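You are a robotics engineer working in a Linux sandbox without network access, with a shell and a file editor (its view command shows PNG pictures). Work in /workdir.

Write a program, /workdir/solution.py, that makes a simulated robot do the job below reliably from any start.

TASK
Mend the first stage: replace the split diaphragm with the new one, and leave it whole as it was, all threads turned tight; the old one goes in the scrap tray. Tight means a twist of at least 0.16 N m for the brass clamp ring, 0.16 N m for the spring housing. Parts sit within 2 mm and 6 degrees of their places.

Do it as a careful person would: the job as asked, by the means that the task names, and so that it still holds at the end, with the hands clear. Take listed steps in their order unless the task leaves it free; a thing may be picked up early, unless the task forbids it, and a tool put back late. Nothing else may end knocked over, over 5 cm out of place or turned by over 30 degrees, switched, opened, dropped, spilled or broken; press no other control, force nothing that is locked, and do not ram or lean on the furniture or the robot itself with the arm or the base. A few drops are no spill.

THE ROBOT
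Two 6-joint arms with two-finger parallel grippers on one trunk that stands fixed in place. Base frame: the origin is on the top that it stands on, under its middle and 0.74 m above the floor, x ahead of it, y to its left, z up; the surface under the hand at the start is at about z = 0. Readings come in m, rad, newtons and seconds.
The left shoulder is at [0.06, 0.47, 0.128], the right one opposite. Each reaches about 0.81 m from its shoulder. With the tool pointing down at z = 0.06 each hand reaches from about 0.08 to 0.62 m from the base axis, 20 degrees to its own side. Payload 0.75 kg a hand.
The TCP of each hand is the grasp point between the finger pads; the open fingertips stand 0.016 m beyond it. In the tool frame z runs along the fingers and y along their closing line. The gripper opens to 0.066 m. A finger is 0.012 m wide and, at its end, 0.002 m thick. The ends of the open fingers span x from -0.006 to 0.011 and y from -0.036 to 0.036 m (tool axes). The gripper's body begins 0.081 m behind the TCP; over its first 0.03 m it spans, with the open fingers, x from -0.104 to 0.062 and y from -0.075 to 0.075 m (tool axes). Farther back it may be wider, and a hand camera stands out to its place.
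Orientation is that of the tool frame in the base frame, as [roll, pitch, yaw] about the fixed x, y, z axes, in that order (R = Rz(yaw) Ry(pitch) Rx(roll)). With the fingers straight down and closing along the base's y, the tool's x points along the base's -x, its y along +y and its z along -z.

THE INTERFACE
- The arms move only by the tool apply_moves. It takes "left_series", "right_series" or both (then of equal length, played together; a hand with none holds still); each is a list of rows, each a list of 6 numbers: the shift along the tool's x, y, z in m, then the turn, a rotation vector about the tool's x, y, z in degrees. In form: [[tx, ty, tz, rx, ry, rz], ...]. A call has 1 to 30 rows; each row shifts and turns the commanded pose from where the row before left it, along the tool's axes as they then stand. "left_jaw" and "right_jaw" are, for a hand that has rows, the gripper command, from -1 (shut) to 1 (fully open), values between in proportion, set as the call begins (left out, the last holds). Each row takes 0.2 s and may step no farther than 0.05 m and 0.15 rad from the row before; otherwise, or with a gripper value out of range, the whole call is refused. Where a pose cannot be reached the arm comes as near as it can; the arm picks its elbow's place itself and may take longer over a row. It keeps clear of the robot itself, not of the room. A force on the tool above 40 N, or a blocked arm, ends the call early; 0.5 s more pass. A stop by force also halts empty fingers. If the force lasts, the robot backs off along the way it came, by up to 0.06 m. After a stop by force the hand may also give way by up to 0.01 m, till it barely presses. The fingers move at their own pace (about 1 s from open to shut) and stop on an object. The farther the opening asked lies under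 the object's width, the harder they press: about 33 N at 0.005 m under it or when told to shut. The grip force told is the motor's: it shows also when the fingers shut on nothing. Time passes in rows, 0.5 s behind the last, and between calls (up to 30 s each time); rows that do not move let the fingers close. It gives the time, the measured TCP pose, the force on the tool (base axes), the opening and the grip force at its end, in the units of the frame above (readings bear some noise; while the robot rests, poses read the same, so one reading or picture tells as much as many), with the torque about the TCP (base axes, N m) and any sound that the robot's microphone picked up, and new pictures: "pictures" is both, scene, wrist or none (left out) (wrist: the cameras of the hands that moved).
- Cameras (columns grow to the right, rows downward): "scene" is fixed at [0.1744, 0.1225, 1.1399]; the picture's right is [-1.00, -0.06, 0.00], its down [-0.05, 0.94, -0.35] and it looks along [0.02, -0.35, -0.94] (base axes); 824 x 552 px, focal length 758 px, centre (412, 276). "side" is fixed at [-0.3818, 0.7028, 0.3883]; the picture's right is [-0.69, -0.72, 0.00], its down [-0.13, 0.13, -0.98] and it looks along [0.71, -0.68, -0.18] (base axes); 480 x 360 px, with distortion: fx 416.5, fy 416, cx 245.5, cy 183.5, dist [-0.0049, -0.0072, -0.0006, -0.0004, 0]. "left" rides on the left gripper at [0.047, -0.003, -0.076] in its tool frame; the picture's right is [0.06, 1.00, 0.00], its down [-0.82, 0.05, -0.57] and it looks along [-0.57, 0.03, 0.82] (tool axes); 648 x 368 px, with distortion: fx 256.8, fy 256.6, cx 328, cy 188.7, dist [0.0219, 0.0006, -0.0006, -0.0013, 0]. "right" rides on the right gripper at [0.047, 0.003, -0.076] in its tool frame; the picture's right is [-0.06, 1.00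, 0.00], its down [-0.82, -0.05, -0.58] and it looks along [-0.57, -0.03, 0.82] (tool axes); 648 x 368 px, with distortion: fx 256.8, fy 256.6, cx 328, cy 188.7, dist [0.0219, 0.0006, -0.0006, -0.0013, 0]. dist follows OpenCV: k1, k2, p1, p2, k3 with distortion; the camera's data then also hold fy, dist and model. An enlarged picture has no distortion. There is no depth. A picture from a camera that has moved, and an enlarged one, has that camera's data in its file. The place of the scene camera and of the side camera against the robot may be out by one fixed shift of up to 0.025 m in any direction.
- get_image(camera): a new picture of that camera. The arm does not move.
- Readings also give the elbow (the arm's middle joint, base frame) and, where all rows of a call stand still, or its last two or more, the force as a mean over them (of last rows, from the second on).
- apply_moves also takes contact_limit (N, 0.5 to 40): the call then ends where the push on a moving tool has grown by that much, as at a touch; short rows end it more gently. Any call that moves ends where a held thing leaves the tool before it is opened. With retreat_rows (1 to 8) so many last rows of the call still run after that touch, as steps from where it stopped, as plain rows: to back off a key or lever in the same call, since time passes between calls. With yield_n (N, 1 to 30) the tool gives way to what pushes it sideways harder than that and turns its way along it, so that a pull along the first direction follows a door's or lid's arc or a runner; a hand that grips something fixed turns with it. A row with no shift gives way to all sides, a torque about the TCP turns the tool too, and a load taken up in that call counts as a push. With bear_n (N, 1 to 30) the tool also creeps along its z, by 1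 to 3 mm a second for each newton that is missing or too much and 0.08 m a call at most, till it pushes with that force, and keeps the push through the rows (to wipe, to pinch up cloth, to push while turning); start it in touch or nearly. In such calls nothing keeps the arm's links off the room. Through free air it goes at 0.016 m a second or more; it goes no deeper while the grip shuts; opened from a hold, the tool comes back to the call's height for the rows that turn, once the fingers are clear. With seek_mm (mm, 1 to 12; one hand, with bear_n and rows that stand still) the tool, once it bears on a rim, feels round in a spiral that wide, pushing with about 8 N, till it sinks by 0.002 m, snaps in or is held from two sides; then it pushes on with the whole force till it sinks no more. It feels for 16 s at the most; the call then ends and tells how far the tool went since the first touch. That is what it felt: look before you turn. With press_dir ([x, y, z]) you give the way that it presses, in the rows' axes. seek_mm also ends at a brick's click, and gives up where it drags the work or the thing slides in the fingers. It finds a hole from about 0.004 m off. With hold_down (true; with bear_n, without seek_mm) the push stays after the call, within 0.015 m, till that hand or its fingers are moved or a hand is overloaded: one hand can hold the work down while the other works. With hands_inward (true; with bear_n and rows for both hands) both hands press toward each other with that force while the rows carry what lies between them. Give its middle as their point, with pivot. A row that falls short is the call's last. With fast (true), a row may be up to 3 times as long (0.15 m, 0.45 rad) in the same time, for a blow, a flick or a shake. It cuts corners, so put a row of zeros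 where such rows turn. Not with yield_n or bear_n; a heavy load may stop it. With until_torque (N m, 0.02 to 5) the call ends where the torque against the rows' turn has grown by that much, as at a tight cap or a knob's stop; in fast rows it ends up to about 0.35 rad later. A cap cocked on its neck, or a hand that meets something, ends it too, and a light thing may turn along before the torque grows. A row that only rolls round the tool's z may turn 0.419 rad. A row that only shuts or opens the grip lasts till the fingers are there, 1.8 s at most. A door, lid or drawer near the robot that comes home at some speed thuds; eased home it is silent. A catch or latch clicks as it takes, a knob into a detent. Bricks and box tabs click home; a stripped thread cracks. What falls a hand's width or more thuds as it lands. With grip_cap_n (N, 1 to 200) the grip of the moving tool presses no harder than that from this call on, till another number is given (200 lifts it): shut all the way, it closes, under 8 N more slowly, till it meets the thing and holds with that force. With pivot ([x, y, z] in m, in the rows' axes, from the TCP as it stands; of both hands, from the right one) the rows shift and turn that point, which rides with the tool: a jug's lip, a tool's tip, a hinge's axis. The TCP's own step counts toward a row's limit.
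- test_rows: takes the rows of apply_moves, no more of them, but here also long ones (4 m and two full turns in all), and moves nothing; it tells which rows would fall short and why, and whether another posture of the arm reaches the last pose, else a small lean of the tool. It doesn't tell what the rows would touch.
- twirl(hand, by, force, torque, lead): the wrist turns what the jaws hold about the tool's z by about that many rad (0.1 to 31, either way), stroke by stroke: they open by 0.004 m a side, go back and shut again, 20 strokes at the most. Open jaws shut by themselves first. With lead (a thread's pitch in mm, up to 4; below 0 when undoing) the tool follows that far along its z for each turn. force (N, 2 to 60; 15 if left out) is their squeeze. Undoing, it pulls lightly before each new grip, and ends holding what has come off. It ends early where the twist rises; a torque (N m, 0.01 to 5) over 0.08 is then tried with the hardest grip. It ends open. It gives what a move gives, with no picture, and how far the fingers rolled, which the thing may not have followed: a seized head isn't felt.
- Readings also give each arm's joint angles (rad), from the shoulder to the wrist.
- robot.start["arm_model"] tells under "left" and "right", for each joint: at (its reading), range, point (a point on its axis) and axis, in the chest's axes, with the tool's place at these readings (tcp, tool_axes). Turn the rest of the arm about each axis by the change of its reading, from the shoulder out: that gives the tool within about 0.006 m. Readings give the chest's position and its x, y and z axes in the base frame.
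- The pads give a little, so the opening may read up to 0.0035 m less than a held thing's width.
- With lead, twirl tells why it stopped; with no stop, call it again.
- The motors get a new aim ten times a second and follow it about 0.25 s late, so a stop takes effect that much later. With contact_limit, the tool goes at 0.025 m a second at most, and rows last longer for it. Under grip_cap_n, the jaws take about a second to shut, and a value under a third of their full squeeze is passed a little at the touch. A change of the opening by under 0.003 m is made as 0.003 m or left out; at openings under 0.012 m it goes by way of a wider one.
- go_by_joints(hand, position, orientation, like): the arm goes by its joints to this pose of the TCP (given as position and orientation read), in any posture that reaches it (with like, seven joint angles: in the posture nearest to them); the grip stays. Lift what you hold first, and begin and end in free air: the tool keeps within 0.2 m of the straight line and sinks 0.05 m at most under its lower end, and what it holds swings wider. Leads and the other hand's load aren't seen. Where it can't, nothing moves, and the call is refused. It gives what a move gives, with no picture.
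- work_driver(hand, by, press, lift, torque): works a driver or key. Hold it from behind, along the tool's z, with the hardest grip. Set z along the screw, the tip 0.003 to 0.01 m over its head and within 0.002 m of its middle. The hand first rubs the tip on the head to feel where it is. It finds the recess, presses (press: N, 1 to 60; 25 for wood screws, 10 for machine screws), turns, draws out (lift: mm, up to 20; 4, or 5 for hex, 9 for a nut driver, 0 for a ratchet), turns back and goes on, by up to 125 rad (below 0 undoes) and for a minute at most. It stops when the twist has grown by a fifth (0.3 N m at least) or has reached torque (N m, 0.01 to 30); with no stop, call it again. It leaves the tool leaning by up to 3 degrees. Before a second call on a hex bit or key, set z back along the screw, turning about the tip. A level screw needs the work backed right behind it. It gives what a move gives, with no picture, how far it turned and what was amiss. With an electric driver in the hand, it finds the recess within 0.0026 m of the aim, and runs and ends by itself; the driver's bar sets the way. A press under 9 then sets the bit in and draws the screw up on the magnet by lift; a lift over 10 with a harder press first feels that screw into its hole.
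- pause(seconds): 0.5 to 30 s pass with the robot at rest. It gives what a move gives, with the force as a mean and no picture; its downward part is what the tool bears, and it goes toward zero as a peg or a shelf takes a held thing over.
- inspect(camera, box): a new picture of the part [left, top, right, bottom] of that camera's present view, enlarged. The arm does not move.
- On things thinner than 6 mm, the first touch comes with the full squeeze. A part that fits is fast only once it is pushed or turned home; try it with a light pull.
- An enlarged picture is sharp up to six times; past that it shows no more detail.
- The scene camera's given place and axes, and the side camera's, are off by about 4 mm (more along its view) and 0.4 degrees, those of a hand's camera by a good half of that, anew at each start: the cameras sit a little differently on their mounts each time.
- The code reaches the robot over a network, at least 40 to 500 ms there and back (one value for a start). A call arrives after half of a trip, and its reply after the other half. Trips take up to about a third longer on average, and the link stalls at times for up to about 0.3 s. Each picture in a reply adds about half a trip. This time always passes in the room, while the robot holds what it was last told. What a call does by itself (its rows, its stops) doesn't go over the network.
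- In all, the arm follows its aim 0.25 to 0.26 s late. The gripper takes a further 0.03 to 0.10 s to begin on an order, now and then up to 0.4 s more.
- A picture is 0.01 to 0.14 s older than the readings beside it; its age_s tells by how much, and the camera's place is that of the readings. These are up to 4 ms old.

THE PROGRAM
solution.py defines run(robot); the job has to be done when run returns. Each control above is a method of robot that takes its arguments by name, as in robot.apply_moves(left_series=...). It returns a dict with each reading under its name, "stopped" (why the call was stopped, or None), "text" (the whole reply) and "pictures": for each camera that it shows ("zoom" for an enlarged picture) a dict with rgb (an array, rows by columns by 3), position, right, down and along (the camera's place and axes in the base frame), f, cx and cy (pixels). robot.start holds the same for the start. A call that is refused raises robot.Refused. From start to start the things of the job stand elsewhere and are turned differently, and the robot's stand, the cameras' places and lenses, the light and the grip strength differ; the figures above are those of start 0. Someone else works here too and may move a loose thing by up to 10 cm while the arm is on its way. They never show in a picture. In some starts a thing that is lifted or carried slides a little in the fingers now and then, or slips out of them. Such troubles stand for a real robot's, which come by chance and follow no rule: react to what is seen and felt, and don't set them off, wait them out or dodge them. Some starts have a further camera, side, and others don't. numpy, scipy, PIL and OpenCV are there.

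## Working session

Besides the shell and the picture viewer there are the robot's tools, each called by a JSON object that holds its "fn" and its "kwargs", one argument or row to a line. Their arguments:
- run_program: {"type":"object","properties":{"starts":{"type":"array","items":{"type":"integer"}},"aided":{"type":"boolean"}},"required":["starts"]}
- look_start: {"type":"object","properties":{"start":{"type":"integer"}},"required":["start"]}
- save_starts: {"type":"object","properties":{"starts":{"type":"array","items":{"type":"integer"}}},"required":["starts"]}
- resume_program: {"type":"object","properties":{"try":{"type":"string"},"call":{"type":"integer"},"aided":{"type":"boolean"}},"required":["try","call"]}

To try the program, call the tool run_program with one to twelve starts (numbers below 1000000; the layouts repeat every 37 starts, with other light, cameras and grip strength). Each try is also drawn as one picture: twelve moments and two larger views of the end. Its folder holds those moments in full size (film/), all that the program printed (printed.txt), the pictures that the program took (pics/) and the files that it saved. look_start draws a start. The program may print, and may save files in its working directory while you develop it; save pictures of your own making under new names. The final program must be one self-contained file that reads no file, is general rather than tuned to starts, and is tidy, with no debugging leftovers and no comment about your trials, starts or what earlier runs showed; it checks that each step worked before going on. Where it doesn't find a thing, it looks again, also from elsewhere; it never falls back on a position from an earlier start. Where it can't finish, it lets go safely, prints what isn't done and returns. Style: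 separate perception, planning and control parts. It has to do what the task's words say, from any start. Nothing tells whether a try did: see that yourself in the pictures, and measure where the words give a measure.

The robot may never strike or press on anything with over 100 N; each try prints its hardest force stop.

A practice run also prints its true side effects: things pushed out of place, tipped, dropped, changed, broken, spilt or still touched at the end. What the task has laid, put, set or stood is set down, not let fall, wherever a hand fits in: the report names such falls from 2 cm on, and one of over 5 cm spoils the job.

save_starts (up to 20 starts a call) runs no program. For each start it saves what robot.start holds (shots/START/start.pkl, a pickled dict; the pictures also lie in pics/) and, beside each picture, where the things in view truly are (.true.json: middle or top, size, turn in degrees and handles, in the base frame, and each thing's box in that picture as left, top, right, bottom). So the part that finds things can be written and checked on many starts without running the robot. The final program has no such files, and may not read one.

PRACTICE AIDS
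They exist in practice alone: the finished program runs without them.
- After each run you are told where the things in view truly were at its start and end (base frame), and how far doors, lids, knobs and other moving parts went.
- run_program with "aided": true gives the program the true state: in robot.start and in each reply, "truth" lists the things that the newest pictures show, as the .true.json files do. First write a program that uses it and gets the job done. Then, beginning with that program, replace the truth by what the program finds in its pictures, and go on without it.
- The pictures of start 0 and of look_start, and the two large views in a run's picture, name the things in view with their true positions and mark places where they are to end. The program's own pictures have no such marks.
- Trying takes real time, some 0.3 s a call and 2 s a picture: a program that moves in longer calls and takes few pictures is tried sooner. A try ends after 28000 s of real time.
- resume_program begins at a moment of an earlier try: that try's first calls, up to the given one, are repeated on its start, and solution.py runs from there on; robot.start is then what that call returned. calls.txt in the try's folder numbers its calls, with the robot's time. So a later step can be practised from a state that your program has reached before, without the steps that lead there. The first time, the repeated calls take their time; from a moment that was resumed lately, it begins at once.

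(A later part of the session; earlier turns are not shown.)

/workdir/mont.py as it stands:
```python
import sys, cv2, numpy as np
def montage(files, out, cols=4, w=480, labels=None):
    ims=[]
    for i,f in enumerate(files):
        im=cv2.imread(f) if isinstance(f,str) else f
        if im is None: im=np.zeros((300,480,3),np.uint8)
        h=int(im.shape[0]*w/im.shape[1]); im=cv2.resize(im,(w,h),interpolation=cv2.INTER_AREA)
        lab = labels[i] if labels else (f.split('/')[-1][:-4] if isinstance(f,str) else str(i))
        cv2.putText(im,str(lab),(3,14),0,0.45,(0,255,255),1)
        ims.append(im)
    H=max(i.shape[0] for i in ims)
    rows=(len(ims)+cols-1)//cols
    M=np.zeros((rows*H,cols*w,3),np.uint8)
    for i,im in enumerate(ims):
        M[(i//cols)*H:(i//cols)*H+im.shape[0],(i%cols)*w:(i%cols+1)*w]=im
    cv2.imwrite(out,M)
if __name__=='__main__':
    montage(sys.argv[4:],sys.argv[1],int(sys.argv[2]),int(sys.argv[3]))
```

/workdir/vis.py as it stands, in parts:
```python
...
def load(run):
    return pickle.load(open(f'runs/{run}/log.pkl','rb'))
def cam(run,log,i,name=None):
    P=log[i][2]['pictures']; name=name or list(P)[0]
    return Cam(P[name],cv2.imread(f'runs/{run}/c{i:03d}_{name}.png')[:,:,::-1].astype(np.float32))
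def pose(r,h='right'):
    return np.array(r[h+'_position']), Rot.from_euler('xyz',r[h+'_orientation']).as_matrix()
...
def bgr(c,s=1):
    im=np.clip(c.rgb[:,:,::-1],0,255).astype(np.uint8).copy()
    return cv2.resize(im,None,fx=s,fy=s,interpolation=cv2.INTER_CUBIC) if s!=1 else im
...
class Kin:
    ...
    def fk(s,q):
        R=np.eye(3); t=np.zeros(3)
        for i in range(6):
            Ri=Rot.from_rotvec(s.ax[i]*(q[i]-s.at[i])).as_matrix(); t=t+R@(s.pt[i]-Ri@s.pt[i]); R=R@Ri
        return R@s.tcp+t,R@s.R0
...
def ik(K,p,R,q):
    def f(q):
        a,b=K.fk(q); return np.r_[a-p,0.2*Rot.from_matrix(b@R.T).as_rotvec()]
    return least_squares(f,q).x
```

View /workdir/pics/d.png

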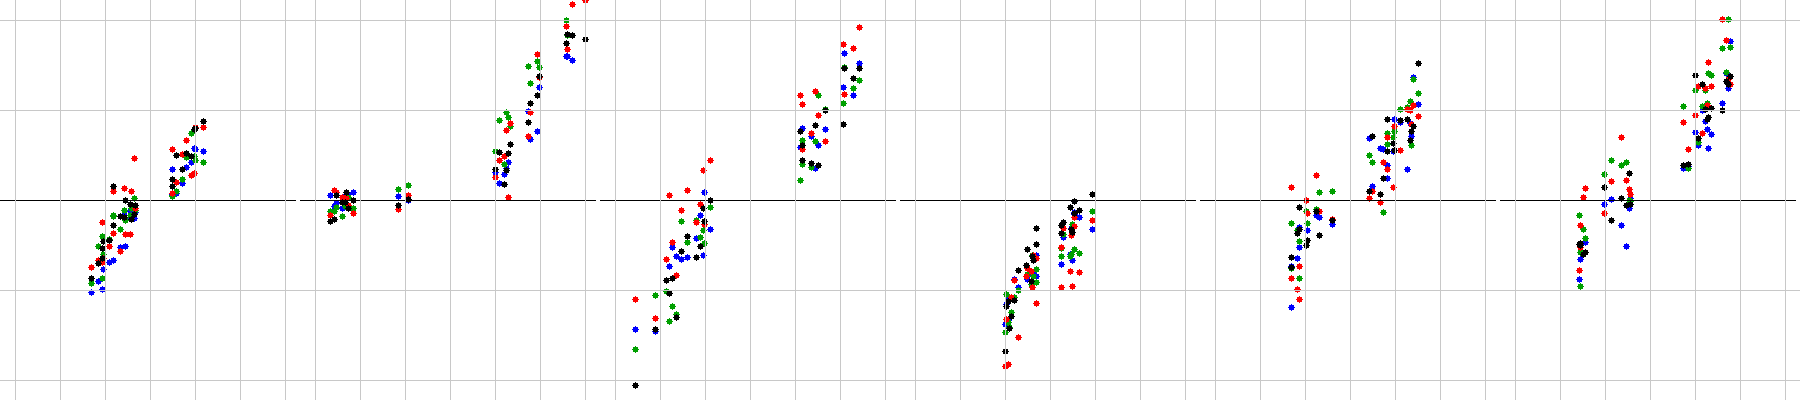

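```bash
cd /workdir
python3 - <<'EOF'
from vis import *
from mont import montage
ims=[]
for s in (3,4,5,7):
    run=f'011_start{s}'; L=load(run); C=cam(run,L,2); ims.append(bgr(C)[60:300]); 
    if s==3: print(L[2][2]['pictures'],L[2][2].keys())
for s in (3,4):
    run=f'011_start{s}'; L=load(run)
    for i in (3,4): ims.append(bgr(cam(run,L,i))[:240])
montage(ims,'pics/d.png',2,648)
EOF
```

```text
{'zoom': {'position': array([ 0.2108, -0.3316,  0.2831]), 'right': array([ 0.059 ,  0.9982, -0.0109]), 'down': array([ 0.8236, -0.0425,  0.5656]), 'along': array([ 0.564 , -0.0424, -0.8247]), 'f': 795.2, 'cx': 317.3, 'cy': 328.7, 'age_s': 0.053}} dict_keys(['stopped', 'text', '3.10 times; it has an f, cx and cy of its own', 'truth', 'pictures'])
```

View /workdir/pics/d.png

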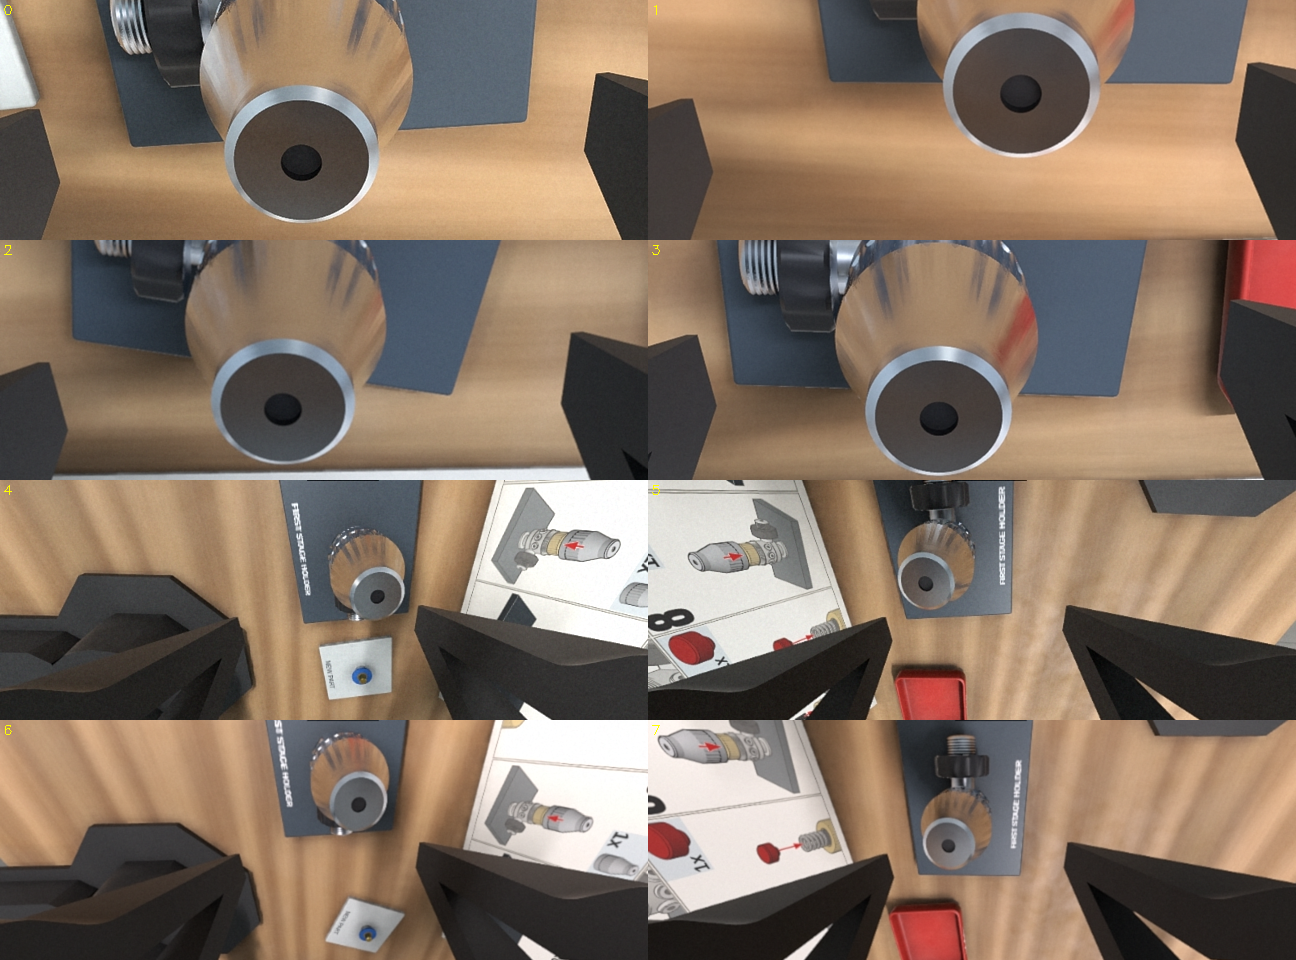

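```bash
cd /workdir; cat > a4.py <<'EOF'
from vis import *
import sys
def jac(K,q):
    p,R=K.fk(q); Jm=[]
    for j in range(6):
        d=np.zeros(6); d[j]=1e-6; a,b=K.fk(q+d); Jm.append(np.r_[a-p,Rot.from_matrix(b@R.T).as_rotvec()]/1e-6)
    return np.array(Jm).T
for run in sys.argv[1:]:
    L=load(run); K=Kin(L[0][2]); p,R=K.tcp,K.R0; Ds=[];Ts=[]
    p,R=pose(L[0][2])
    for i,(nm,k,r) in enumerate(L):
        if nm!='apply_moves' or 'right_series' not in k: continue
        for row in k['right_series']:
            p=p+R@np.array(row[:3]); R=R@Rot.from_rotvec(np.radians(row[3:])).as_matrix()
        q=np.array(r['right_joint angles'])[J]; qc=ik(K,p,R,q); qr=ik(K,*pose(r),q)
        Ds.append(qc-qr); Ts.append(jac(K,q).T@np.r_[r['right_contact_force'],r['right_torque']])
    D=np.array(Ds)[6:];T=np.array(Ts)[6:]; print(run)
    for j in range(6):
        A=np.c_[D[:,j],np.ones(len(D))]; c=np.linalg.lstsq(A,T[:,j],rcond=None)[0]
        print('  j',j,'k %.1f'%c[0],'d0 mrad %.1f'%(-c[1]/c[0]*1e3),'res Nm %.3f'%np.std(T[:,j]-A@c),'tau range %.2f %.2f'%(T[:,j].min(),T[:,j].max()),'d range',(D[:,j].min()*1e3).round(1),(D[:,j].max()*1e3).round(1))
EOF
python3 a4.py 004_start1 003_start0 011_start3
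```

```text
004_start1
  j 0 k -41.6 d0 mrad 1.8 res Nm 0.175 tau range -0.49 0.38 d range -5.1 8.5
  j 1 k 12.8 d0 mrad -16.8 res Nm 0.391 tau range -0.82 0.99 d range -17.1 14.3
  j 2 k -280.4 d0 mrad -3.7 res Nm 0.796 tau range -2.94 3.08 d range -19.0 7.1
  j 3 k 13.6 d0 mrad -4.3 res Nm 0.176 tau range -0.32 0.37 d range -8.9 3.7
  j 4 k 92.3 d0 mrad -0.1 res Nm 1.069 tau range -2.05 1.73 d range -6.3 7.7
  j 5 k -4.1 d0 mrad -0.1 res Nm 0.028 tau range -0.06 0.05 d range -7.6 9.0
003_start0
  j 0 k -40.7 d0 mrad 1.3 res Nm 0.179 tau range -0.33 0.53 d range -6.1 5.0
  j 1 k -7.8 d0 mrad 1.4 res Nm 0.390 tau range -0.43 0.89 d range -12.4 5.2
  j 2 k -240.9 d0 mrad 1.1 res Nm 0.864 tau range -2.21 1.89 d range -6.9 9.3
  j 3 k 11.1 d0 mrad -1.5 res Nm 0.187 tau range -0.39 0.30 d range -2.8 2.9
  j 4 k -94.6 d0 mrad -4.5 res Nm 0.635 tau range -1.54 1.27 d range -7.8 3.9
  j 5 k -5.6 d0 mrad 3.4 res Nm 0.020 tau range -0.06 0.05 d range -3.0 8.8
011_start3
  j 0 k -52.3 d0 mrad -0.0 res Nm 0.204 tau range -0.50 0.49 d range -3.4 5.4
  j 1 k -13.5 d0 mrad 0.2 res Nm 0.511 tau range -0.90 1.01 d range -12.6 0.1
  j 2 k -170.6 d0 mrad 0.5 res Nm 1.129 tau range -2.48 2.73 d range -8.0 6.2
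  j 3 k -11.4 d0 mrad 5.2 res Nm 0.106 tau range -0.19 0.27 d range 2.1 9.1
  j 4 k -51.9 d0 mrad -1.2 res Nm 0.539 tau range -1.18 1.08 d range -8.2 6.1
  j 5 k -4.3 d0 mrad -0.7 res Nm 0.028 tau range -0.07 0.09 d range -9.8 5.2
```

```bash
cd /workdir; ls; cat devlib.py; cat dev2.py; cat vis.py
```

```text
a1.py
a2.py
a3.py
a4.py
dev2.py
devlib.py
e1.py
e2.py
e3.py
e4.py
e5.py
e6.py
e7.py
e8.py
last.sh
mont.py
pics
runs
shots
solution.py
start0
vis.py
import numpy as np, pickle, cv2
from scipy.spatial.transform import Rotation as Rot
np.set_printoptions(precision=4, suppress=True, linewidth=160)
DOWN = np.diag([-1.0, 1.0, -1.0])
def rz(a): return Rot.from_rotvec([0,0,a]).as_matrix()
def ry(a): return Rot.from_rotvec([0,a,0]).as_matrix()
def rx(a): return Rot.from_rotvec([a,0,0]).as_matrix()
class Log:
    def __init__(self, robot):
        self._r=robot; self.start=robot.start; self.Refused=robot.Refused; self.log=[('start',{},self._strip(robot.start))]; self.last=robot.start; self.n=0
    def _strip(self,r):
        d={k:v for k,v in r.items() if k!='pictures'}
        d['pictures']={c:{k:v for k,v in p.items() if k!='rgb'} for c,p in (r.get('pictures') or {}).items()}
        return d
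    def __getattr__(self,name):
        f=getattr(self._r,name)
        def g(**k):
            r=f(**k); self.n+=1
            self.log.append((name,k,self._strip(r)))
            for c,p in (r.get('pictures') or {}).items(): cv2.imwrite(f'c{self.n:03d}_{c}.png',p['rgb'][:,:,::-1])
            if 'right_position' in r: self.last=r
            return r
        return g
    def save(self): pickle.dump(self.log,open('log.pkl','wb'))
class Arm:
    def __init__(s,robot,hand):
        s.r=robot; s.h=hand; s.p,s.R=s.pose(); 
    def pose(s):
        l=s.r.last
        return np.array(l[s.h+'_position']), Rot.from_euler('xyz',l[s.h+'_orientation']).as_matrix()
    def rows(s,p,R,step=0.03,rstep=0.12,n=None):
        rv=Rot.from_matrix(s.R.T@R).as_rotvec()
        n=n or max(1,int(np.ceil(max(np.linalg.norm(p-s.p)/step,np.linalg.norm(rv)/rstep))))
        out=[];Rc=s.R.copy()
        for i in range(n):
            out.append([float(x) for x in np.r_[Rc.T@(p-s.p)/n,np.degrees(rv/n)]]); Rc=Rc@Rot.from_rotvec(rv/n).as_matrix()
        return out
    def go(s,p,R=None,jaw=None,step=0.03,n=None,still=0,quiet=False,**k):
        p=np.array(p,float); R=s.R if R is None else R
        rows=s.rows(p,R,step,n=n)+[[0.0]*6]*still
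        if jaw is not None: k[s.h+'_jaw']=jaw
        while rows:
            r=s.r.apply_moves(**{s.h+'_series':rows[:30]},**k); rows=rows[30:]
        s.p,s.R=p,R
        if not quiet: s.show('go',r)
        return r
    def show(s,tag,r):
        p,R=s.pose(); h=s.h
        print(f"#{s.r.n} {tag} t={r['time_s']} p={p} err_mm={(p-s.p)*1e3} rerr={np.degrees(Rot.from_matrix(R@s.R.T).as_rotvec()).round(2)} F={r[h+'_contact_force']} T={r[h+'_torque']} w={r[h+'_gripper_width']} g={r[h+'_grasp_force']} stop={r['stopped']}")
def extra(r):
    return ' | '.join(l for l in r['text'].split('\n') if not l.startswith(('left_','right_','chest','time_s','right joints')))
def truth(r,names=None):
    return {t['name']:t for t in r.get('truth',[]) if names is None or t['name'] in names}
def run(robot):
    r=Log(robot)
    import contextlib, traceback
    with open('out.txt','w') as f, contextlib.redirect_stdout(f):
        try: main(r)
        except Exception: traceback.print_exc(file=f)
        finally: r.save()
from scipy.optimize import least_squares
J=[0,1,3,4,5,6]
class Kin:
    def __init__(s,start,h='right'):
        m=start.get('arm_model',MODEL)[h]; s.at=np.array(m['at'])[J]; s.pt=np.array(m['point'])[J]+[0,0,0.128]; s.ax=np.array(m['axis'])[J]; s.ax/=np.linalg.norm(s.ax,axis=1)[:,None]
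        s.tcp=np.array(m['tcp'])+[0,0,0.128]; s.R0=np.array(m['tool_axes']).T
    def fk(s,q):
        R=np.eye(3); t=np.zeros(3)
        for i in range(6):
            Ri=Rot.from_rotvec(s.ax[i]*(q[i]-s.at[i])).as_matrix(); t=t+R@(s.pt[i]-Ri@s.pt[i]); R=R@Ri
        return R@s.tcp+t,R@s.R0
    def ik(s,p,R,q):
        def f(q):
            a,b=s.fk(q); return np.r_[a-p,0.2*Rot.from_matrix(b@R.T).as_rotvec()]
        return least_squares(f,q).x
class TArm(Arm):
    def __init__(s,r,dq,h='right'):
        Arm.__init__(s,r,h); s.K=Kin(r.start,h); s.dq=np.radians(dq)
    def q(s): return s.K.ik(*s.pose(),np.array(s.r.last[s.h+'_joint angles'])[J])
    def true(s): return s.K.fk(s.q()+s.dq)
    def sync(s): s.p,s.R=s.pose()
    def tgo(s,p,R,n_it=0,**k):
        qd=s.K.ik(np.array(p,float),R,s.q()+s.dq)-s.dq; qc=qd.copy()
        r=s.go(*s.K.fk(qc),quiet=True,**k)
        for i in range(n_it):
            e=qd-s.q()
            if np.linalg.norm(s.true()[0]-p)<0.0004: break
            qc=qc+e; r=s.go(*s.K.fk(qc),quiet=True)
        s.tell('tgo',r); return r
    def tell(s,tag,r):
        p,R=s.true(); h=s.h
        print(f"#{s.r.n} {tag} t={r['time_s']} p={(p*1e3).round(1)} rot={np.degrees(Rot.from_matrix(R@DOWN.T).as_rotvec()).round(1)} F={r[h+'_contact_force']} T={r[h+'_torque']} w={r[h+'_gripper_width']} g={r[h+'_grasp_force']} stop={r['stopped']} {extra(r)}")
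def tt(r):
    for t in r.get('truth',[]):
        if not any(w in t['name'] for w in('towel','leaflet','scrap','board')): print('    ',t['name'],t.get('centre'),t.get('size'),t.get('yaw'),t.get('tilt'),t.get('foot_top_z'))
def zoom_at(r,cam,P,half=54):
    l=r.last; p=np.array(l[cam+'_position']); R=Rot.from_euler('xyz',l[cam+'_orientation']).as_matrix()
    sg=1 if cam=='left' else -1
    c=p+R@[0.047,-0.003*sg,-0.076]; d=R.T@(np.array(P)-c)
    x=d@[0.06*sg,1,0]; y=d@[-0.82,0.05*sg,-0.57]; z=d@[-0.57,0.03*sg,0.82]
    u=float(np.clip(328+257*x/z,half,648-half)); hh=half*0.57; v=float(np.clip(188+257*y/z,hh,368-hh))
    return r.inspect(camera=cam,box=[u-half,v-hh,u+half,v+hh])
def roll(a,ang,dz=0,jaw=None,step=0.41,tag='roll',**k):
    n=int(np.ceil(abs(ang)/step)); rows=[[0,0,dz/n,0,0,float(np.degrees(ang/n))]]*n
    if jaw is not None: k['right_jaw']=jaw
    x=a.r.apply_moves(right_series=rows,**k); a.p=a.p+a.R[:,2]*dz; a.R=a.R@rz(ang); a.tell(tag,x); return x
def jaw(a,w,**k):
    x=a.r.apply_moves(right_series=[[0]*6],right_jaw=float(np.clip(w/0.033-1,-1,1)),**k); a.tell('jaw',x); return x
def j6(a): return a.r.last['right_joint angles'][6]
def unscrew(a,wopen,pitch,nmax=8,first=0):
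    for i in range(nmax):
        roll(a,2.9-j6(a),tag='back'); jaw(a,0)
        roll(a,-5.8,-pitch*5.8/6.283,tag='undo')
        if i>=first:
            z0=a.true()[0][2]; x=a.go(a.p+[0,0,0.008],quiet=True,n=2); a.tell('pull',x)
            if a.true()[0][2]-z0>0.004: return True
            a.go(a.p-[0,0,0.008],quiet=True)
        jaw(a,wopen)

MODEL={'left': {'at': [0.00227, -0.33598, 0.0, 1.58546, -0.00157, 1.90049, -0.00192], 'range': [[-3.05433, 3.05433], [-1.81514, 1.22173], [0.0, 0.0], [0.03491, 3.10669], [-3.05433, 3.05433], [-1.8326, 2.19911], [-3.05433, 3.05433]], 'point': [[0.06, 0.47, -0.048], [0.06, 0.47, 0.0], [0.06, 0.47, 0.0], [0.0173, 0.4701, 0.3029], [0.2071, 0.4697, 0.3661], [0.302, 0.4694, 0.3976], [0.3011, 0.4696, 0.2929]], 'axis': [[0.0, 0.0, -1.0], [0.0023, 1.0, 0.0], [0.0, 0.0, 0.0], [0.0023, 1.0, 0.0], [-0.9488, 0.0022, -0.3158], [0.0018, 1.0, 0.0016], [0.0083, -0.0016, 1.0]], 'slides': [False, False, False, False, False, False, False], 'tcp': [0.3004, 0.4698, 0.1979], 'tool_axes': [[-1.0, 0.0029, 0.0075], [0.0029, 1.0, 0.0015], [-0.0075, 0.0016, -1.0]]}, 'right': {'at': [0.32079, -0.31625, 0.0, 1.40831, -0.00105, 2.05774, 0.31957], 'range': [[-3.05433, 3.05433], [-1.81514, 1.22173], [0.0, 0.0], [0.03491, 3.10669], [-3.05433, 3.05433], [-1.8326, 2.19911], [-3.05433, 3.05433]], 'point': [[0.06, -0.47, -0.048], [0.06, -0.47, 0.0], [0.06, -0.47, 0.0], [0.0252, -0.4816, 0.3037], [0.1936, -0.4256, 0.3958], [0.2779, -0.3976, 0.4419], [0.2771, -0.398, 0.3371]], 'axis': [[0.0, 0.0, 1.0], [-0.3153, 0.949, 0.0], [0.0, 0.0, 0.0], [-0.3153, 0.949, 0.0], [0.8423, 0.2799, 0.4606], [-0.3149, 0.9491, -0.0009], [-0.0076, -0.0035, -1.0]], 'slides': [False, False, False, False, False, False, False], 'tcp': [0.2764, -0.3983, 0.2421], 'tool_axes': [[-1.0, 0.0, 0.0068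], [0.0, 1.0, -0.0035], [-0.0068, -0.0035, -1.0]]}}
import numpy as np, cv2, pickle, json
from scipy.spatial.transform import Rotation as Rot
from scipy.optimize import least_squares
from scipy.ndimage import map_coordinates, gaussian_filter1d
np.set_printoptions(precision=4, suppress=True, linewidth=170)
class Cam:
    def __init__(s,d,rgb=None):
        s.p=np.array(d['position'],float); R=np.array([d['right'],d['down'],d['along']],float).T
        u,_,v=np.linalg.svd(R); s.R=u@v
        s.f=np.array([d['f'],d.get('fy',d['f'])]); s.c=np.array([d['cx'],d['cy']]); s.dist=d.get('dist'); s.rgb=rgb
    def copy(s):
        import copy; return copy.copy(s)
    def moved(s,x,about=None):
        c=s.copy(); dR=Rot.from_rotvec(x[3:6]).as_matrix(); about=s.p if about is None else about
        c.R=dR@s.R; c.p=about+dR@(s.p-about)+x[:3]; return c
    def proj(s,P):
        q=(np.asarray(P)-s.p)@s.R; x=q[...,0]/q[...,2]; y=q[...,1]/q[...,2]
        if s.dist is not None:
            k1,k2,p1,p2,k3=s.dist; r=x*x+y*y; g=1+r*(k1+r*(k2+r*k3))
            x,y=x*g+2*p1*x*y+p2*(r+2*x*x), y*g+p1*(r+2*y*y)+2*p2*x*y
        return np.stack([x,y],-1)*s.f+s.c-0.5
    def ray(s,uv):
        uv=np.asarray(uv,float); n=(uv+0.5-s.c)/s.f
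        if s.dist is not None:
            n=cv2.undistortPoints(n.reshape(-1,1,2),np.eye(3),np.array(s.dist,float)).reshape(n.shape)
        return np.concatenate([n,np.ones(n.shape[:-1]+(1,))],-1)@s.R.T
    def hit(s,uv,z):
        d=s.ray(uv); return s.p+d*((z-s.p[2])/d[...,2:3])
def load(run):
    return pickle.load(open(f'runs/{run}/log.pkl','rb'))
def cam(run,log,i,name=None):
    P=log[i][2]['pictures']; name=name or list(P)[0]
    return Cam(P[name],cv2.imread(f'runs/{run}/c{i:03d}_{name}.png')[:,:,::-1].astype(np.float32))
def pose(r,h='right'):
    return np.array(r[h+'_position']), Rot.from_euler('xyz',r[h+'_orientation']).as_matrix()
def sample(img,uv):
    return map_coordinates(img,[uv[...,1],uv[...,0]],order=1,mode='nearest')
def rzm(a): return Rot.from_rotvec([0,0,a]).as_matrix()
def circle(c,r,n=60):
    t=np.linspace(0,2*np.pi,n,endpoint=False); return np.array(c)+r*np.c_[np.cos(t),np.sin(t),0*t]
def draw(im,uv,col=(0,255,0),s=1):
    for u in np.asarray(uv).reshape(-1,2):
        if np.all(np.abs(u)<5000): cv2.circle(im,(int((u[0]+.5)*s*16-8),int((u[1]+.5)*s*16-8)),12,col,-1,cv2.LINE_AA,4)
def bgr(c,s=1):
    im=np.clip(c.rgb[:,:,::-1],0,255).astype(np.uint8).copy()
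    return cv2.resize(im,None,fx=s,fy=s,interpolation=cv2.INTER_CUBIC) if s!=1 else im
def plate_pts(c,yaw,h,n=30):
    hx,hy=0.072,0.058; t=np.linspace(-0.9,0.9,n); P=[];N=[]
    for nx,ny in((1,0),(-1,0),(0,1),(0,-1)):
        P.append(np.c_[nx*hx+abs(ny)*t*hx, ny*hy+abs(nx)*t*hy, 0*t+h]); N.append(np.tile([nx,ny,0],(n,1)))
    R=rzm(yaw); return np.vstack(P)@R.T+[c[0],c[1],0], np.vstack(N)@R.T
def fit_plate(C,c,yaw,h,x=np.zeros(6),dbg=None):
    im=C.rgb; S=(im[...,2]-im[...,0])/(im.sum(-1)/3+15)
    Y=im[...,0]-im[...,2]
    P,N=plate_pts(c,yaw,h); x=x.copy()
    for rng in (22,10,5,3):
        K=C.moved(x); PP=P.copy(); out=((K.p-P)*N).sum(1)>0; PP[out,2]=0.0005
        uv=K.proj(PP); T=np.cross(N,[0,0,1]); t=K.proj(PP+1e-4*T)-uv; t/=np.linalg.norm(t,axis=1)[:,None]
        n=np.c_[t[:,1],-t[:,0]]; n*=np.sign(((K.proj(PP+1e-4*N)-uv)*n).sum(1))[:,None]
        s=np.arange(-rng,rng+.01,.25); pts=uv[:,None]+s[None,:,None]*n[:,None]
        pr=sample(Y,pts); g=gaussian_filter1d(pr,3,axis=1,order=1); k=g.argmax(1); i=np.arange(len(k))
        e=uv+s[k][:,None]*n
        ok=(sample(S,e-2.5*n)>0.1)&(sample(S,e+2.5*n)<-0.15)&(e[:,0]>3)&(e[:,1]>4)&(e[:,0]<im.shape[1]-3)&(e[:,1]<im.shape[0]-3)&(k>0)&(k<len(s)-1)
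        f=lambda x:np.r_[((C.moved(x).proj(PP[ok])-e[ok])*n[ok]).sum(1), x[:3]/0.05, x[3:]/0.5]
        r=least_squares(f,x,loss='soft_l1',f_scale=0.3,x_scale=[.001]*3+[.01]*3); x=r.x
    if dbg is not None:
        d=bgr(C,2); draw(d,C.moved(x).proj(PP),(0,255,0),2); draw(d,e[ok],(0,0,255),2); dbg.append(d)
    return x, ok.reshape(4,-1).sum(1), np.sqrt(np.mean(r.fun[:-6]**2))
J=[0,1,3,4,5,6]
class Kin:
    def __init__(s,start,h='right'):
        m=start['arm_model'][h]; s.at=np.array(m['at'])[J]; s.pt=np.array(m['point'])[J]+[0,0,0.128]; s.ax=np.array(m['axis'])[J]; s.ax/=np.linalg.norm(s.ax,axis=1)[:,None]
        s.tcp=np.array(m['tcp'])+[0,0,0.128]; s.R0=np.array(m['tool_axes']).T
    def fk(s,q):
        R=np.eye(3); t=np.zeros(3)
        for i in range(6):
            Ri=Rot.from_rotvec(s.ax[i]*(q[i]-s.at[i])).as_matrix(); t=t+R@(s.pt[i]-Ri@s.pt[i]); R=R@Ri
        return R@s.tcp+t,R@s.R0
def plate_edges(C,c,yaw,h,x):
    im=C.rgb; S=(im[...,2]-im[...,0])/(im.sum(-1)/3+15); Y=im[...,0]-im[...,2]
    P,N=plate_pts(c,yaw,h); K=C.moved(x); PP=P.copy(); out=((K.p-P)*N).sum(1)>0; PP[out,2]=0.0005
    uv=K.proj(PP); T=np.cross(N,[0,0,1]); t=K.proj(PP+1e-4*T)-uv; t/=np.linalg.norm(t,axis=1)[:,None]
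    n=np.c_[t[:,1],-t[:,0]]; n*=np.sign(((K.proj(PP+1e-4*N)-uv)*n).sum(1))[:,None]
    s=np.arange(-3,3.01,.1); pr=sample(Y,uv[:,None]+s[None,:,None]*n[:,None]); g=gaussian_filter1d(pr,7,axis=1,order=1); k=g.argmax(1)
    e=uv+s[k][:,None]*n
    ok=(sample(S,e-2.5*n)>0.1)&(sample(S,e+2.5*n)<-0.15)&(e[:,0]>3)&(e[:,1]>4)&(e[:,0]<im.shape[1]-3)&(e[:,1]<im.shape[0]-3)&(k>0)&(k<len(s)-1)&~out
    return ok,e,n
def ik(K,p,R,q):
    def f(q):
        a,b=K.fk(q); return np.r_[a-p,0.2*Rot.from_matrix(b@R.T).as_rotvec()]
    return least_squares(f,q).x
```

```bash
cd /workdir; ls runs; ls runs/011_start3 runs/011_start3/* | head -80; cat last.sh; cat mont.py; cat e8.py; nproc; free -g
```

```text
001_start0
003_start0
004_start0
004_start1
004_start2
005_start0
006_start0
007_start0
008_start0
009_start0
010_start0
011_start3
011_start4
011_start5
011_start7
runs/011_start3/D.pkl
runs/011_start3/c001_right.png
runs/011_start3/c002_zoom.png
runs/011_start3/c003_right.png
runs/011_start3/c004_right.png
runs/011_start3/calls.txt
runs/011_start3/film.png
runs/011_start3/log.pkl
runs/011_start3/out.txt
runs/011_start3/printed.txt
runs/011_start3/solution.py

runs/011_start3:
D.pkl
c001_right.png
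c002_zoom.png
c003_right.png
c004_right.png
calls.txt
film
film.png
log.pkl
out.txt
pics
printed.txt
solution.py

runs/011_start3/film:
00_0s.png
01_5s.png
02_11s.png
03_16s.png
04_23s.png
05_28s.png
06_33s.png
07_39s.png
08_46s.png
09_53s.png
10_60s.png
11_64s.png

runs/011_start3/pics:
000_left.json
000_left.png
000_right.json
000_right.png
000_scene.json
000_scene.png
000_side.json
000_side.png
001_right.json
001_right.png
002_zoom.json
002_zoom.png
003_right.json
003_right.png
005_right.json
005_right.png
#!/bin/bash
d=$(ls -td runs/*/ | head -1); echo $d; cut -c1-${W:-420} $d/out.txt; python3 mont.py pics/m.png ${1:-3} ${2:-520} $d/c[0-9]*.png
import sys, cv2, numpy as np
def montage(files, out, cols=4, w=480, labels=None):
    ims=[]
    for i,f in enumerate(files):
        im=cv2.imread(f) if isinstance(f,str) else f
        if im is None: im=np.zeros((300,480,3),np.uint8)
        h=int(im.shape[0]*w/im.shape[1]); im=cv2.resize(im,(w,h),interpolation=cv2.INTER_AREA)
        lab = labels[i] if labels else (f.split('/')[-1][:-4] if isinstance(f,str) else str(i))
        cv2.putText(im,str(lab),(3,14),0,0.45,(0,255,255),1)
        ims.append(im)
    H=max(i.shape[0] for i in ims)
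    rows=(len(ims)+cols-1)//cols
    M=np.zeros((rows*H,cols*w,3),np.uint8)
    for i,im in enumerate(ims):
        M[(i//cols)*H:(i//cols)*H+im.shape[0],(i%cols)*w:(i%cols+1)*w]=im
    cv2.imwrite(out,M)
if __name__=='__main__':
    montage(sys.argv[4:],sys.argv[1],int(sys.argv[2]),int(sys.argv[3]))
def main(r):
    a=TArm(r,[0]*6); T=truth(r.start); c=np.array(T['spring housing']['centre']); rng=np.random.default_rng(1)
    a.go([c[0]-0.03,c[1],0.21],DOWN,pictures='wrist')
    r.inspect(camera='right',box=[225,110,435,175])
    a.go([c[0]-0.03,c[1],0.21],rz(-1.6)@DOWN,pictures='wrist',step=0.05)
    roll(a,-3.2,pictures='wrist')
    roll(a,1.6)
    W=np.array([5,12,10,4,6,7])*1e-3
    def rows_to(qs):
        out=[]
        for q in qs:
            p,R=a.K.fk(q); out+=a.rows(p,R,n=1); a.p,a.R=p,R
        return out
    a.go([0.24,-0.15,0.20],DOWN); a.go([0.24,-0.15,0.11],DOWN); D=[]
    for i in range(24):
        q=a.q(); A=W*rng.uniform(0.6,2.6,6)*rng.choice([-1,1],6); e=np.sign(A)*np.maximum(abs(A)-W*1.2,0)
        r.apply_moves(right_series=rows_to([q+A,q+A,q+e])); D.append(('pulse',A,a.q()-q))
    for i in range(6):
        qd=a.q()+W*rng.uniform(-1.5,1.5,6); n=1+i%2
        seq=[]
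        for k,m in enumerate(np.linspace(2.4 if n==1 else 1.9,0.9,12 if n==1 else 7)): seq+=[qd+W*m*(-1)**k]*n
        r.apply_moves(right_series=rows_to(seq+[qd])); D.append(('dither%d'%n,a.q()-qd,a.pose()[0]-a.K.fk(qd)[0]))
    pickle.dump(D,open('D.pkl','wb'))
2
               total        used        free      shared  buff/cache   available
Mem:               3           0           3           0           0           3
Swap:              0           0           0
```

View /workdir/start0/pics/000_scene.png

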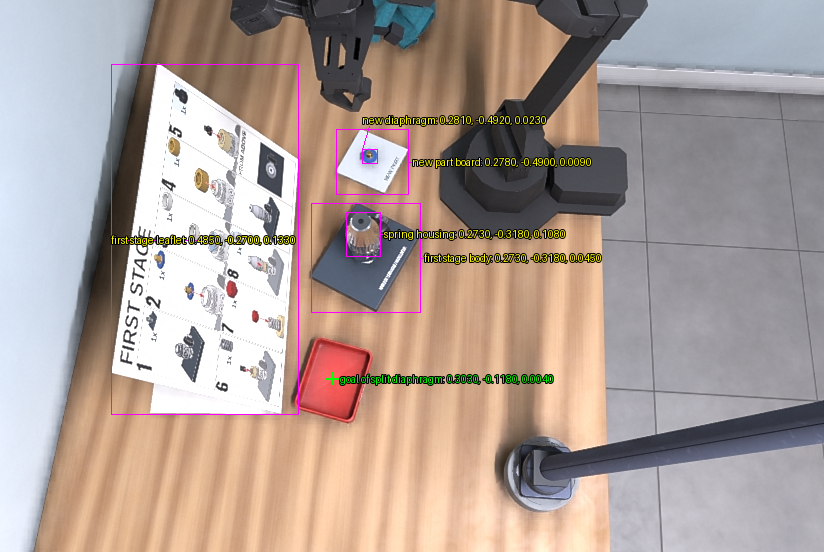

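```bash
cd /workdir; python3 mont.py pics/m.png 3 640 runs/011_start3/c00*.png runs/011_start4/c00[12]*.png; python3 mont.py pics/m2.png 4 480 runs/008_start0/c0*.png runs/009_start0/c0*.png runs/010_start0/c0*.png; ls runs/008_start0/c0*.png runs/009_start0/c0*.png runs/010_start0/c0*.png; cat a4.py | head -60
```

```text
runs/008_start0/c002_zoom.png
runs/008_start0/c005_right.png
runs/008_start0/c011_right.png
runs/008_start0/c012_zoom.png
runs/009_start0/c005_right.png
runs/009_start0/c008_zoom.png
runs/009_start0/c015_right.png
runs/009_start0/c016_zoom.png
runs/010_start0/c009_zoom.png
runs/010_start0/c016_right.png
runs/010_start0/c017_zoom.png
runs/010_start0/c030_zoom.png
runs/010_start0/c037_zoom.png
runs/010_start0/c044_zoom.png
runs/010_start0/c051_zoom.png
runs/010_start0/c058_zoom.png
runs/010_start0/c066_zoom.png
runs/010_start0/c073_right.png
runs/010_start0/c074_zoom.png
runs/010_start0/c075_zoom.png
from vis import *
import sys
def jac(K,q):
    p,R=K.fk(q); Jm=[]
    for j in range(6):
        d=np.zeros(6); d[j]=1e-6; a,b=K.fk(q+d); Jm.append(np.r_[a-p,Rot.from_matrix(b@R.T).as_rotvec()]/1e-6)
    return np.array(Jm).T
for run in sys.argv[1:]:
    L=load(run); K=Kin(L[0][2]); p,R=K.tcp,K.R0; Ds=[];Ts=[]
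    p,R=pose(L[0][2])
    for i,(nm,k,r) in enumerate(L):
        if nm!='apply_moves' or 'right_series' not in k: continue
        for row in k['right_series']:
            p=p+R@np.array(row[:3]); R=R@Rot.from_rotvec(np.radians(row[3:])).as_matrix()
        q=np.array(r['right_joint angles'])[J]; qc=ik(K,p,R,q); qr=ik(K,*pose(r),q)
        Ds.append(qc-qr); Ts.append(jac(K,q).T@np.r_[r['right_contact_force'],r['right_torque']])
    D=np.array(Ds)[6:];T=np.array(Ts)[6:]; print(run)
    for j in range(6):
        A=np.c_[D[:,j],np.ones(len(D))]; c=np.linalg.lstsq(A,T[:,j],rcond=None)[0]
        print('  j',j,'k %.1f'%c[0],'d0 mrad %.1f'%(-c[1]/c[0]*1e3),'res Nm %.3f'%np.std(T[:,j]-A@c),'tau range %.2f %.2f'%(T[:,j].min(),T[:,j].max()),'d range',(D[:,j].min()*1e3).round(1),(D[:,j].max()*1e3).round(1))
```

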